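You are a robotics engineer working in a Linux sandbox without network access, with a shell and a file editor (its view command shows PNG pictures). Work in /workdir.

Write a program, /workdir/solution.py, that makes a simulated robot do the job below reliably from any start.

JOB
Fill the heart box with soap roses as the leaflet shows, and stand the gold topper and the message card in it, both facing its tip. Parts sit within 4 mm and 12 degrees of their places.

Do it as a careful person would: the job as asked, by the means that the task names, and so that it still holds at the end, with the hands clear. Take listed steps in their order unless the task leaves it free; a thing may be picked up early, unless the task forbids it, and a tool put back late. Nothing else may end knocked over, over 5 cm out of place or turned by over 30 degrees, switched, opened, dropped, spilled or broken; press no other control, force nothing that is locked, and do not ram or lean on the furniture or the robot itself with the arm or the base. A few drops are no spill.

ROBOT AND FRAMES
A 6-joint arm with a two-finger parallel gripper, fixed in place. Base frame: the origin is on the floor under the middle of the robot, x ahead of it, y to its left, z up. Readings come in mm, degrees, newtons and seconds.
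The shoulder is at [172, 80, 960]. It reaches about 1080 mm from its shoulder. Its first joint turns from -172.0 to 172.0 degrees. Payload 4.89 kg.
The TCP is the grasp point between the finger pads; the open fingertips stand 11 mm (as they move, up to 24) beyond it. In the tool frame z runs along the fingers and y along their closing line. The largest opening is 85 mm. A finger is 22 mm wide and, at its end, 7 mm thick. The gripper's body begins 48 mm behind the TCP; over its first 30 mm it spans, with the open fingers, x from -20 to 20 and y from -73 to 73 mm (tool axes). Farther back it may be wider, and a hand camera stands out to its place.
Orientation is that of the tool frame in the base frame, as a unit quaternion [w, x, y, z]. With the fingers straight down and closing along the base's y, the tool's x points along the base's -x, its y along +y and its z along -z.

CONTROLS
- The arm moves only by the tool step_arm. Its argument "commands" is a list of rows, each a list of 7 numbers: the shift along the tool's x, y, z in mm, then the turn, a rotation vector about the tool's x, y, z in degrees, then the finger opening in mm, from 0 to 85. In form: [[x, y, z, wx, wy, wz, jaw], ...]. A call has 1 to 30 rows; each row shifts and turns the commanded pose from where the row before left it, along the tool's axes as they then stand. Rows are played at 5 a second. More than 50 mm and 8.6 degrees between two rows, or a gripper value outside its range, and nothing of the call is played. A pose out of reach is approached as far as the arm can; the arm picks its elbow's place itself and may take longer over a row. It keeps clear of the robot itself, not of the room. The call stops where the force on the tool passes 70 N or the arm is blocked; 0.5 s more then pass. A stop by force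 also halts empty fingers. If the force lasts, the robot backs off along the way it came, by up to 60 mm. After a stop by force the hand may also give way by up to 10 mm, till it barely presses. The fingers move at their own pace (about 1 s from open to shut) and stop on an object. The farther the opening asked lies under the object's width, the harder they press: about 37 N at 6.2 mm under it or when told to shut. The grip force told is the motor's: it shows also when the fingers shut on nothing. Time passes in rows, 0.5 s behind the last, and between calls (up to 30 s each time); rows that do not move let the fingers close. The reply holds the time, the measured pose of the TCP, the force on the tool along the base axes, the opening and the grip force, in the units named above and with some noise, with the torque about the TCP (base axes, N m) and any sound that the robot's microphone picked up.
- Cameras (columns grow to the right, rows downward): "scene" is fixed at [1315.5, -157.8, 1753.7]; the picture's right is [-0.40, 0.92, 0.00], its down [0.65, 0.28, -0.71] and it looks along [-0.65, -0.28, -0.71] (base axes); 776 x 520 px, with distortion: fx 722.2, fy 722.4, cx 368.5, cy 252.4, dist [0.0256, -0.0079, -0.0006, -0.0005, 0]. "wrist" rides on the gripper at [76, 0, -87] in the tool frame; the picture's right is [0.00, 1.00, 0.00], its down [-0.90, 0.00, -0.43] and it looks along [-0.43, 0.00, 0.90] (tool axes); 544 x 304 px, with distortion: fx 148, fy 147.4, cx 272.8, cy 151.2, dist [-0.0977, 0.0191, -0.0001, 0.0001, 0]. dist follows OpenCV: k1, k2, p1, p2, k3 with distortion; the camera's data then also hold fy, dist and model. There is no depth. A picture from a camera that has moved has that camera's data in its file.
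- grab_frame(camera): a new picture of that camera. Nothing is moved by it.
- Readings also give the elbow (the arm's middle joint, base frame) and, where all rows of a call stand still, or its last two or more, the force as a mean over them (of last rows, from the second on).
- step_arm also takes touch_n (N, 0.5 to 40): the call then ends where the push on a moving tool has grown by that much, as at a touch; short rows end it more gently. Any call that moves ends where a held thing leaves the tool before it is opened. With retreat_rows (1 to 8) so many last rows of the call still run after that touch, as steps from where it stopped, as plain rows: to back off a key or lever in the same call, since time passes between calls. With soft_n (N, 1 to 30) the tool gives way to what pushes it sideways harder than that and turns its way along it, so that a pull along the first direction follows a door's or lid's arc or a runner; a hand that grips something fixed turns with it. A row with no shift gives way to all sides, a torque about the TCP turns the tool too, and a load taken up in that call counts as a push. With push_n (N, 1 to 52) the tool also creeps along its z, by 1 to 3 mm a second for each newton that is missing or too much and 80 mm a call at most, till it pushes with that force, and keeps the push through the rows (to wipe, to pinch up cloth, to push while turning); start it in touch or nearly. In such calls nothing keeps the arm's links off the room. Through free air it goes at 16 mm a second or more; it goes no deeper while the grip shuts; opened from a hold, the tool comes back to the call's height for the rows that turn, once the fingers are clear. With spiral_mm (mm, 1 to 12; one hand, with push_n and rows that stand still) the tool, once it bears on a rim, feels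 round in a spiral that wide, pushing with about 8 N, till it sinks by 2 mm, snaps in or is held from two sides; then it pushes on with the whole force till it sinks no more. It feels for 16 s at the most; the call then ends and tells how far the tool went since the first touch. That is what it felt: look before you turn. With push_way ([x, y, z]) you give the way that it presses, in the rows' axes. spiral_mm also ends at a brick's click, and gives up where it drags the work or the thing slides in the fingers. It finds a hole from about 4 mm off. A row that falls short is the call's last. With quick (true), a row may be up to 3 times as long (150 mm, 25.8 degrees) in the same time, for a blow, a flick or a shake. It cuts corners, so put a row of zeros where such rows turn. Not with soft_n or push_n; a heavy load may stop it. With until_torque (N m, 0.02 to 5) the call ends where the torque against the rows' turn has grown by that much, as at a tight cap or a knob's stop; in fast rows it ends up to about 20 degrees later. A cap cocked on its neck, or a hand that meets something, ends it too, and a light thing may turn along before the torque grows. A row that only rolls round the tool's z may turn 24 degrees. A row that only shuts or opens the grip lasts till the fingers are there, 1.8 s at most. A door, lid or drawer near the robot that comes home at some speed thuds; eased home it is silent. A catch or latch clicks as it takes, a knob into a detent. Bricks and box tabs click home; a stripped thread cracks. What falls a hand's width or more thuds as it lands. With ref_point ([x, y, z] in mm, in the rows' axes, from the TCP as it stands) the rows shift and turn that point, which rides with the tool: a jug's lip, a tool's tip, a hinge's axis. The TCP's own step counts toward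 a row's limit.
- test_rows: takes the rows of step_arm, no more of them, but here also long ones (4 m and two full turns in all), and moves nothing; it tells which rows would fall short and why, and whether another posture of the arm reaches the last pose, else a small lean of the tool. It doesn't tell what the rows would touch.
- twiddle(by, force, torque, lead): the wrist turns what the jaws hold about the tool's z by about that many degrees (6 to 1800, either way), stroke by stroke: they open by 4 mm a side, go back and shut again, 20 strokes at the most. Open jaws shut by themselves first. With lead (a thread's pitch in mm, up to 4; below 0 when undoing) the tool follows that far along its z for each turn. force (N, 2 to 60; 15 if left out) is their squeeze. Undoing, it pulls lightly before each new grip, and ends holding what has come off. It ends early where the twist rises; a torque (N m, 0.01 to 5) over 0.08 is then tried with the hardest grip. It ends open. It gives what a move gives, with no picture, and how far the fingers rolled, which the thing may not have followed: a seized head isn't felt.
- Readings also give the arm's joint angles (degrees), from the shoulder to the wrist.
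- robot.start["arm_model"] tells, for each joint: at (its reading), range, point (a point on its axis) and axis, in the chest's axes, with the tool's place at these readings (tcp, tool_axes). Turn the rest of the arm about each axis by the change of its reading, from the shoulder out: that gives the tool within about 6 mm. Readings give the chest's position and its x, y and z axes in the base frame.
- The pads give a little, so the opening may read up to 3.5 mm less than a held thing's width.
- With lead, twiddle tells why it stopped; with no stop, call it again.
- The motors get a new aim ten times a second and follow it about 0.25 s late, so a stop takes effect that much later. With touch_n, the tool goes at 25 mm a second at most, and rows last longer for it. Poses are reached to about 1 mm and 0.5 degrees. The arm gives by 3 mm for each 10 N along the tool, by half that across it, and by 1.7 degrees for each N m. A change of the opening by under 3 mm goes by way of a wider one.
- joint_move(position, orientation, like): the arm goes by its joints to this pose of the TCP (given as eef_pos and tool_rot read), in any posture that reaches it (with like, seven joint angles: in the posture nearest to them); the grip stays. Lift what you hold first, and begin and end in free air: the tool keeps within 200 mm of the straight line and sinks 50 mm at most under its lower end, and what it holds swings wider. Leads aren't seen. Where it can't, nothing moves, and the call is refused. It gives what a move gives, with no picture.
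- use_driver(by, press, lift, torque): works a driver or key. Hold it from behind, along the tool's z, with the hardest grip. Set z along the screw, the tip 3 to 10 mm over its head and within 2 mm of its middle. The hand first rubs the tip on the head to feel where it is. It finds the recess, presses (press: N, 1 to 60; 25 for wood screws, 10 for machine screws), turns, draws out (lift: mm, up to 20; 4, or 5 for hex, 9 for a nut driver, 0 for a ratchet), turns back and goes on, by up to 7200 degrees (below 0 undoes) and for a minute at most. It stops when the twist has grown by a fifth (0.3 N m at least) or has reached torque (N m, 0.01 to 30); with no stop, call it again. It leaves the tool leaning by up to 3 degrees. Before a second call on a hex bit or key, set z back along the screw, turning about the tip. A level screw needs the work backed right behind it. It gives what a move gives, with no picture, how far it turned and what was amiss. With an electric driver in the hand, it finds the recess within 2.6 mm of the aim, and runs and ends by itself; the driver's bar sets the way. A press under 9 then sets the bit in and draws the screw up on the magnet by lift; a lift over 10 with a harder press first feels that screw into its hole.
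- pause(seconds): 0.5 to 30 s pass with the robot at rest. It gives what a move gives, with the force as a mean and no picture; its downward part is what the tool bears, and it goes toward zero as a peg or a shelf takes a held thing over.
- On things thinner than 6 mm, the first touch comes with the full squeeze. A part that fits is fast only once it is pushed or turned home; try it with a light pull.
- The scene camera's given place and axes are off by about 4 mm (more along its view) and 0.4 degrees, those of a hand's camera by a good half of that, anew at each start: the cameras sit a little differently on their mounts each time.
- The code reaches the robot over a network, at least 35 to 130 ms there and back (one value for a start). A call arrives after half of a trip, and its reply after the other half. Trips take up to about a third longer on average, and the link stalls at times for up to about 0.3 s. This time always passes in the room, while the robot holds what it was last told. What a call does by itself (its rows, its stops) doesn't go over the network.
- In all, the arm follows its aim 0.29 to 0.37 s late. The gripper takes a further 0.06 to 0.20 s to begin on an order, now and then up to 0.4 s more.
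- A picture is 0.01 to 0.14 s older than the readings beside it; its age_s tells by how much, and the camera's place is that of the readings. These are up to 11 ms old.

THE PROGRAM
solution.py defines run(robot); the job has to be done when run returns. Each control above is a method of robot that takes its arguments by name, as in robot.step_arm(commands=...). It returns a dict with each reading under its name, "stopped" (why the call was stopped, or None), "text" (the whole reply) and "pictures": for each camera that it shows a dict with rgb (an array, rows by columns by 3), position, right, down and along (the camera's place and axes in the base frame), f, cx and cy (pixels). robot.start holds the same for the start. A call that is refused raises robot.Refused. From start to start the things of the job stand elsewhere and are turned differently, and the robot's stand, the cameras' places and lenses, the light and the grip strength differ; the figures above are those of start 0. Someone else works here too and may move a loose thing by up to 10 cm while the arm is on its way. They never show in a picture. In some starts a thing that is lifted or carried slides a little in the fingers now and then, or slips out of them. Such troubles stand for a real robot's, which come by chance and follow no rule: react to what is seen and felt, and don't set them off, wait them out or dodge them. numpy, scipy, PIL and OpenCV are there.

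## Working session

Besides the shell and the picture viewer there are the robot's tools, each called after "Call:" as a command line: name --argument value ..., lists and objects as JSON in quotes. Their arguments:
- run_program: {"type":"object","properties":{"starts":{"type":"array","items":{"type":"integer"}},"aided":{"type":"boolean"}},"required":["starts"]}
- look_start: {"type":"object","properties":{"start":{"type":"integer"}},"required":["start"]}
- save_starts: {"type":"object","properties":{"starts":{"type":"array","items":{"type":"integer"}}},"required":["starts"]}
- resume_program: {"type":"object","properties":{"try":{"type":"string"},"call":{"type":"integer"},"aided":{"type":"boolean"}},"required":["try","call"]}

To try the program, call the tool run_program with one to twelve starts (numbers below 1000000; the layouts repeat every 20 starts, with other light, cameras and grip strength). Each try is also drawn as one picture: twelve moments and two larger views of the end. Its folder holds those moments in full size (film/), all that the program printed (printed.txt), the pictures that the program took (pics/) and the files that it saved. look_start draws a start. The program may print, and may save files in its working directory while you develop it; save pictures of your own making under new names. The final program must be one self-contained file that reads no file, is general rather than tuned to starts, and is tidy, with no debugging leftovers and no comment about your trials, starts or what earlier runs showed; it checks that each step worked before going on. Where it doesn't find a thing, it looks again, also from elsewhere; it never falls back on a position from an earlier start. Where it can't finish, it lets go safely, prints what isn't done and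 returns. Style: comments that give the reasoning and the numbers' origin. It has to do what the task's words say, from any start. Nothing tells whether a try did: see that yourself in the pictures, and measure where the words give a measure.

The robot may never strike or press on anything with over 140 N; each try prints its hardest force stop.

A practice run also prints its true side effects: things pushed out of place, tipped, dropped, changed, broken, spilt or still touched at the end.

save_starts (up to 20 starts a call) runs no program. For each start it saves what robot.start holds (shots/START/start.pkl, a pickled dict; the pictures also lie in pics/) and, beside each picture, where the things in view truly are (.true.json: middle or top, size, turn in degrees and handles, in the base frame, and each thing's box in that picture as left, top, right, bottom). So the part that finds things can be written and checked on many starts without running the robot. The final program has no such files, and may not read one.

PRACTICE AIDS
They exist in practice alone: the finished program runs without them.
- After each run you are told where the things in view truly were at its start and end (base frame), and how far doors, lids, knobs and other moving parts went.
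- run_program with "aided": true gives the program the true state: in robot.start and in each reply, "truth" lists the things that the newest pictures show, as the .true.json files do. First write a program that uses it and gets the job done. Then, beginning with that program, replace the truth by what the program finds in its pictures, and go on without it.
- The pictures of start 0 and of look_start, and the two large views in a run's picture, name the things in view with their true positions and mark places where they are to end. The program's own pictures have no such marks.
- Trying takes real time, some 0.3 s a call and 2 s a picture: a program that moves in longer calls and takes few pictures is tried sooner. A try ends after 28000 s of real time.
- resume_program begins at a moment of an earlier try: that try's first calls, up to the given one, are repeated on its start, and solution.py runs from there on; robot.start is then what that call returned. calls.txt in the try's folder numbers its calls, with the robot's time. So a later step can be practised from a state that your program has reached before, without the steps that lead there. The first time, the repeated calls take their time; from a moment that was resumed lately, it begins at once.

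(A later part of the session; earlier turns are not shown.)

View /workdir/runs/029_start78/film.png

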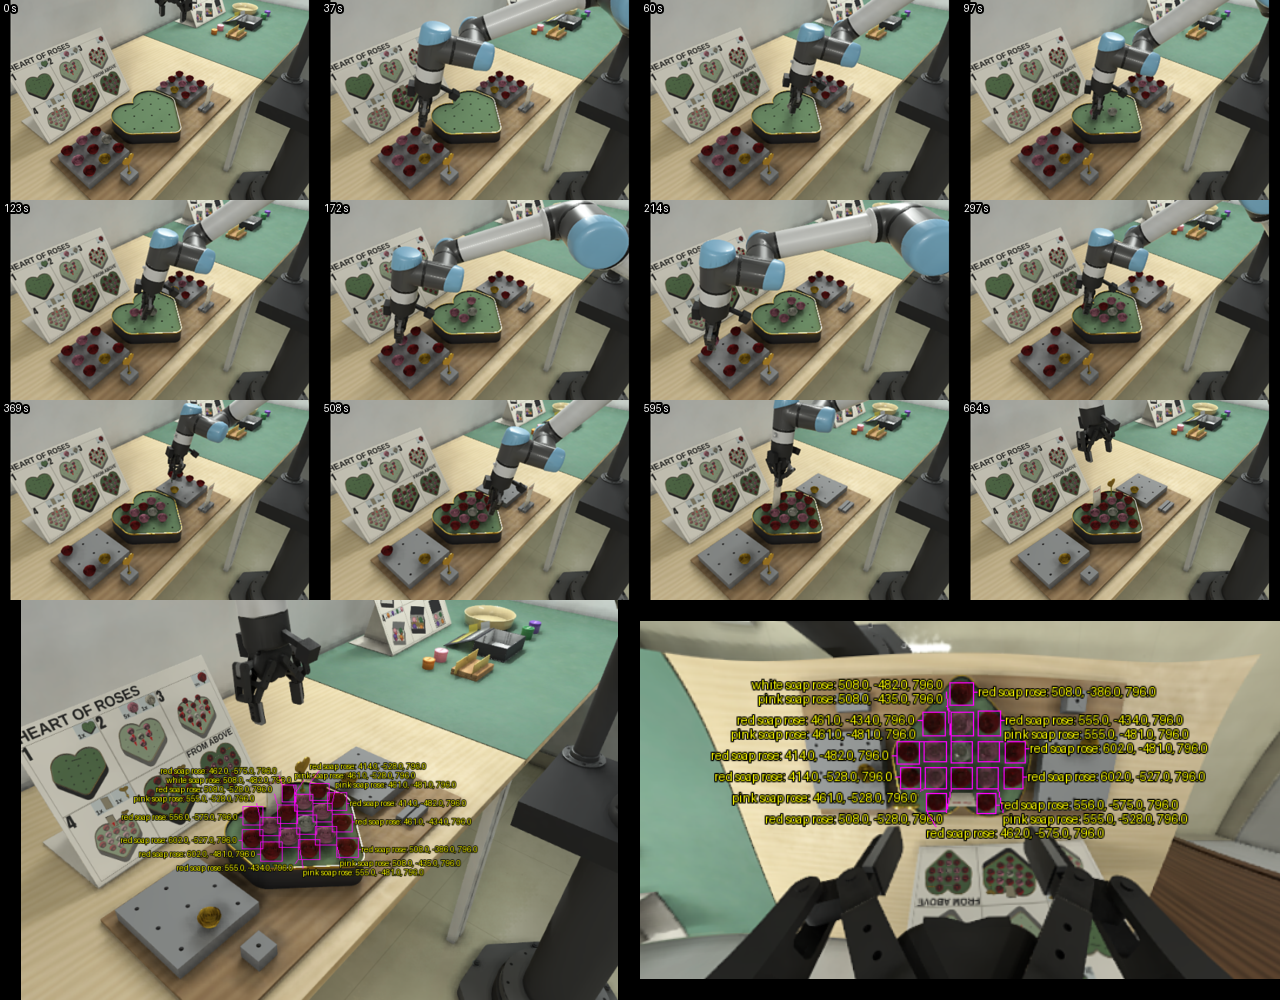

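View /workdir/runs/029_start81/film.png

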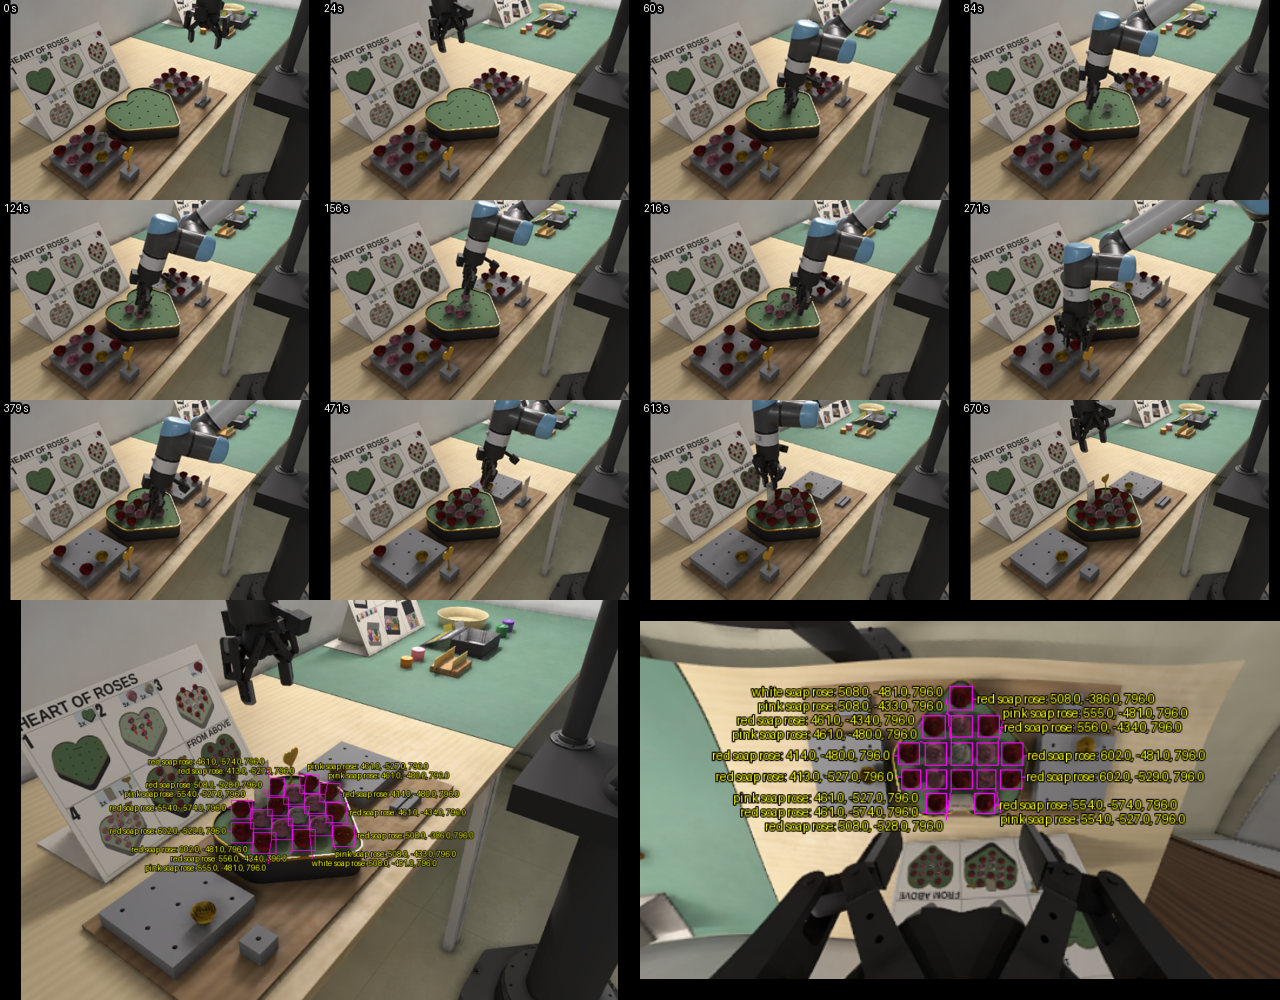

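View /workdir/runs/029_start87/film.png

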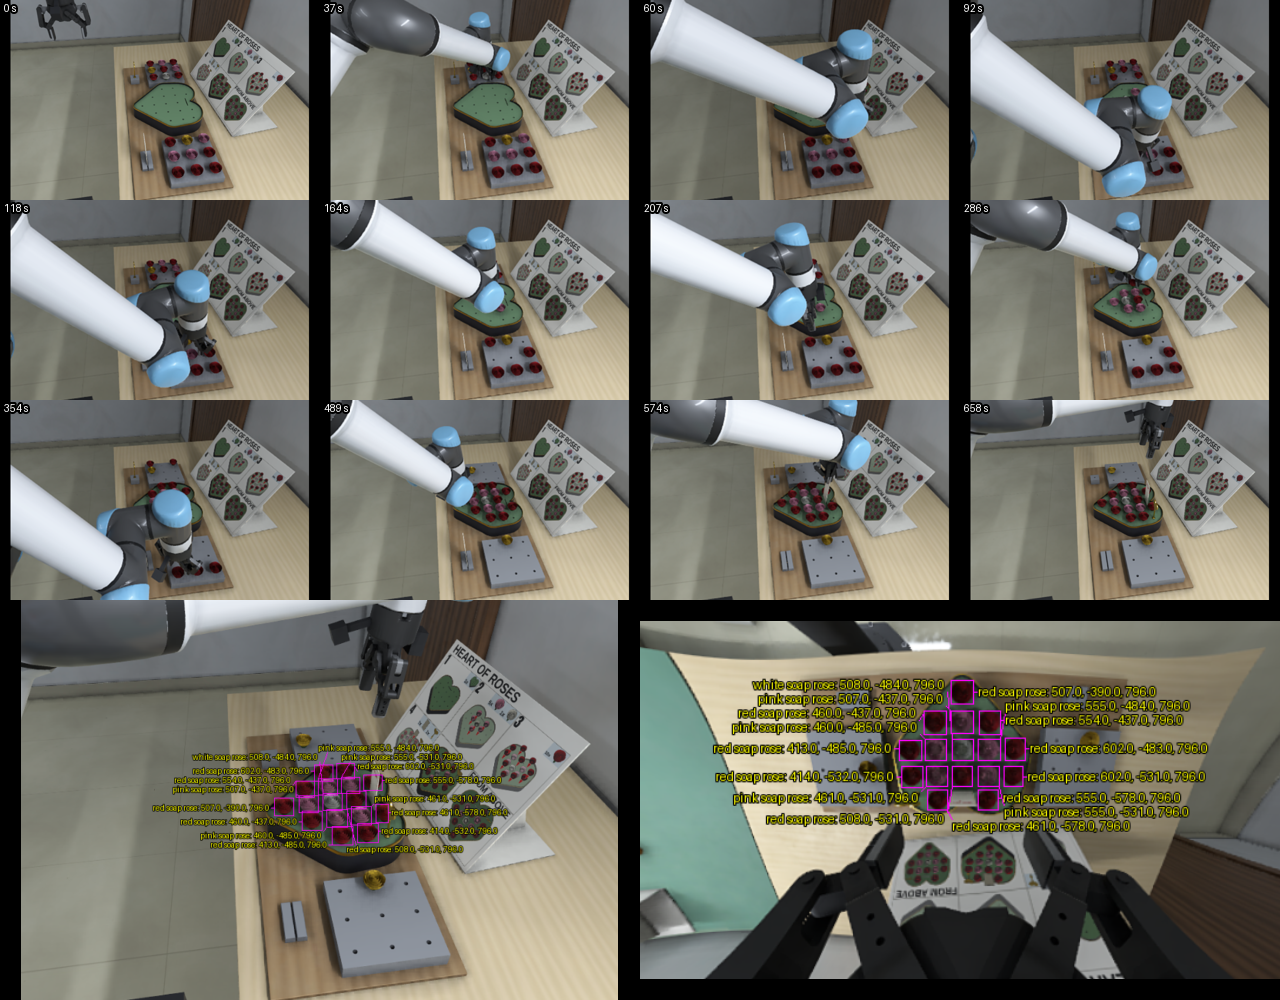

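```bash
cd /workdir && head -5 runs/029_start87/calls.txt | cut -c1-200; grep -n -i "left the tool\|thud" runs/029_start*/calls.txt | cut -c1-260; sed -n 1440,1470p solution.py
```

```text
1 0.8 s test_rows
2 4.3 s step_arm
3 4.4 s grab_frame
4 5.1 s test_rows
5 7.0 s step_arm
        foot = top.origin - CARD_HEIGHT * UP
        self.take(top.origin - 11 * UP, foot, foot + CARD_WIDTH / 2 * heading(yaw), 16)
        side = yaw + swing - self.box.yaw
        ways = [partial(self.enter_card, side, trust) for trust in (0.5, 0.0, 1.0)]
        self.seat(hole, CARD_DEPTH, FLAT_OPEN, ways)

    def stand_topper(self, hole):
        if self.topper:
            _, self.topper = self.sight_block(self.topper.origin)
        if not self.topper:
            raise Trouble("it wasn't found")
        top = np.r_[self.topper.origin[:2], self.foam + TOPPER_TOP]
        yaw = self.nearest_yaw(self.topper.yaw + np.array([0, 180]), top)
        place = top - 3 * UP + 11 * np.tan(np.radians(TOPPER_LEAN)) * heading(yaw)
        turn = hand(yaw, TOPPER_LEAN)
        self.arm.travel(place + 45 * UP, turn, self.travel_height(), jaw=FLAT_OPEN)
        self.grip(place, turn, 0, (1.5, 5), FINGER_REACH + 8)
        self.topper = None
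        foot = top - TOPPER_HEIGHT * UP
        self.take(top - 14 * UP, foot, foot, TOPPER_DEPTH)
        side = self.camera_side(0, 180)  # its two faces are alike
        aims = [partial(self.aim_stem, hole, side, TOPPER_LEAN, line)
                for line in (SPIKE, None, SPIKE)]
        ways = [partial(self.enter, aim, 0.5, ROUND_PROBES, 4) for aim in aims]
        self.seat(hole, TOPPER_DEPTH, FLAT_OPEN, ways)

    # ------------------------------------------------------------------------ checking and mending

    def stands(self, hole, overview):
        """Whether the part that belongs in a hole is seen standing there, facing the right way."""
        top = Frame(self.top_at(hole), self.box.yaw)
```

```bash
cd /workdir && awk '$2>495 && $2<620 {printf "%s:%s:%s ", $1,$2,substr($4,1,4)}' runs/029_start87/calls.txt; echo; echo; awk '$2>520 && $2<640 {printf "%s:%s:%s ", $1,$2,substr($4,1,4)}' runs/029_start78/calls.txt; echo; awk 'length>100' solution.py | wc -l; grep -n -i "dbg\|open(\|truth\|imwrite\|pickle" solution.py; cmp solution.py runs/029_start89/solution.py && echo same
```

```text
347:495.4:step 348:497.9:step 349:497.9:grab 350:499.5:test 351:501.8:step 352:501.8:grab 353:504.3:step 354:504.4:test 355:506.5:step 356:506.5:grab 357:509.6:step 358:511.1:step 359:512.2:step 360:514.3:step 361:516.2:step 362:518.2:step 363:519.3:step 364:520.1:step 365:521.0:step 366:521.0:test 367:524.5:step 368:524.5:grab 369:527.6:step 370:527.7:test 371:529.6:step 372:529.6:grab 373:529.6:test 374:531.5:step 375:531.6:grab 376:533.6:test 377:535.9:step 378:536.0:grab 379:537.2:test 380:540.5:step 381:540.5:grab 382:541.8:test 383:545.1:step 384:545.2:grab 385:547.1:step 386:547.2:test 387:549.3:step 388:549.3:grab 389:552.4:step 390:553.9:step 391:555.0:step 392:557.1:step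 393:558.2:step 394:560.1:step 395:562.2:step 396:563.2:step 397:565.7:step 398:567.0:step 399:567.0:grab 400:568.4:step 401:569.5:step 402:570.8:step 403:570.9:grab 404:572.0:step 405:574.1:step 406:576.0:step 407:576.9:step 408:578.2:step 409:579.2:step 410:580.3:step 411:581.4:step 412:582.5:step 413:583.6:step 414:585.7:step 415:586.5:step 416:587.8:step 417:588.7:step 418:589.9:step 419:590.8:step 420:592.1:step 421:593.0:step 422:594.3:step 423:595.2:step 424:596.5:step 425:597.4:step 426:598.6:step 427:599.5:step 428:600.8:step 429:602.9:step 430:605.7:step 431:607.1:step 432:608.6:step 433:608.7:test 434:611.2:step 435:611.2:grab 436:614.5:step 437:615.4:step 438:616.5:step 439:617.5:step 440:619.6:step 

358:521.9:step 359:523.0:step 360:524.1:step 361:525.2:step 362:527.5:step 363:530.0:step 364:531.1:step 365:533.7:step 366:535.0:step 367:535.1:grab 368:536.8:step 369:538.7:step 370:539.8:step 371:540.9:step 372:543.0:step 373:545.3:step 374:546.8:step 375:548.3:step 376:548.4:test 377:549.6:step 378:552.1:step 379:552.2:grab 380:553.6:test 381:556.0:step 382:556.1:grab 383:558.8:step 384:558.9:test 385:561.0:step 386:561.2:grab 387:564.3:step 388:565.9:step 389:567.0:step 390:569.1:step 391:570.2:step 392:571.4:step 393:573.3:step 394:575.4:step 395:576.5:step 396:578.8:step 397:580.1:step 398:580.3:grab 399:581.7:step 400:582.8:step 401:584.1:step 402:584.3:grab 403:585.6:step 404:587.5:step 405:589.4:step 406:590.4:step 407:591.7:step 408:592.8:step 409:594.7:step 410:595.6:step 411:597.0:step 412:598.0:step 413:599.2:step 414:600.2:step 415:601.5:step 416:602.4:step 417:603.8:step 418:604.7:step 419:606.0:step 420:608.3:step 421:610.9:step 422:613.0:step 423:614.7:step 424:614.8:test 425:617.4:step 426:617.5:grab 427:620.8:step 428:621.7:step 429:622.9:step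 430:624.0:step 431:626.1:step 432:628.2:step 433:630.7:step 434:632.0:step 435:634.7:step 436:636.2:step 437:636.3:grab 438:637.9:step 
0
same
```

View /workdir/v/verify2.png

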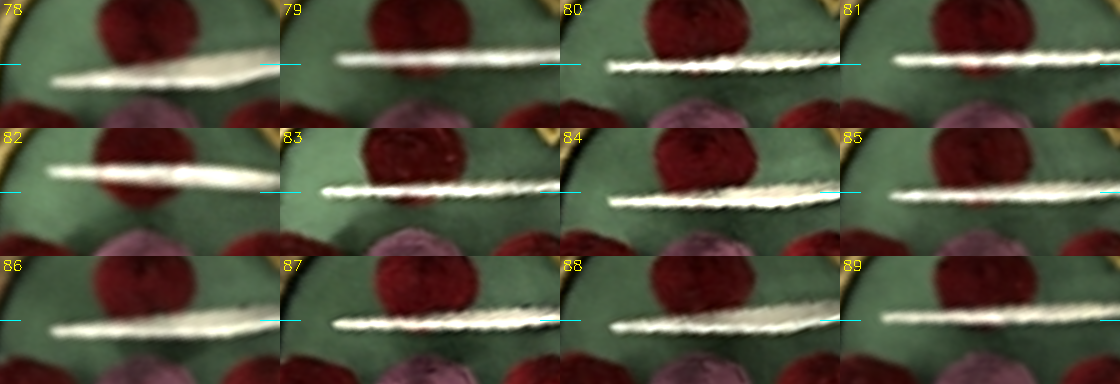

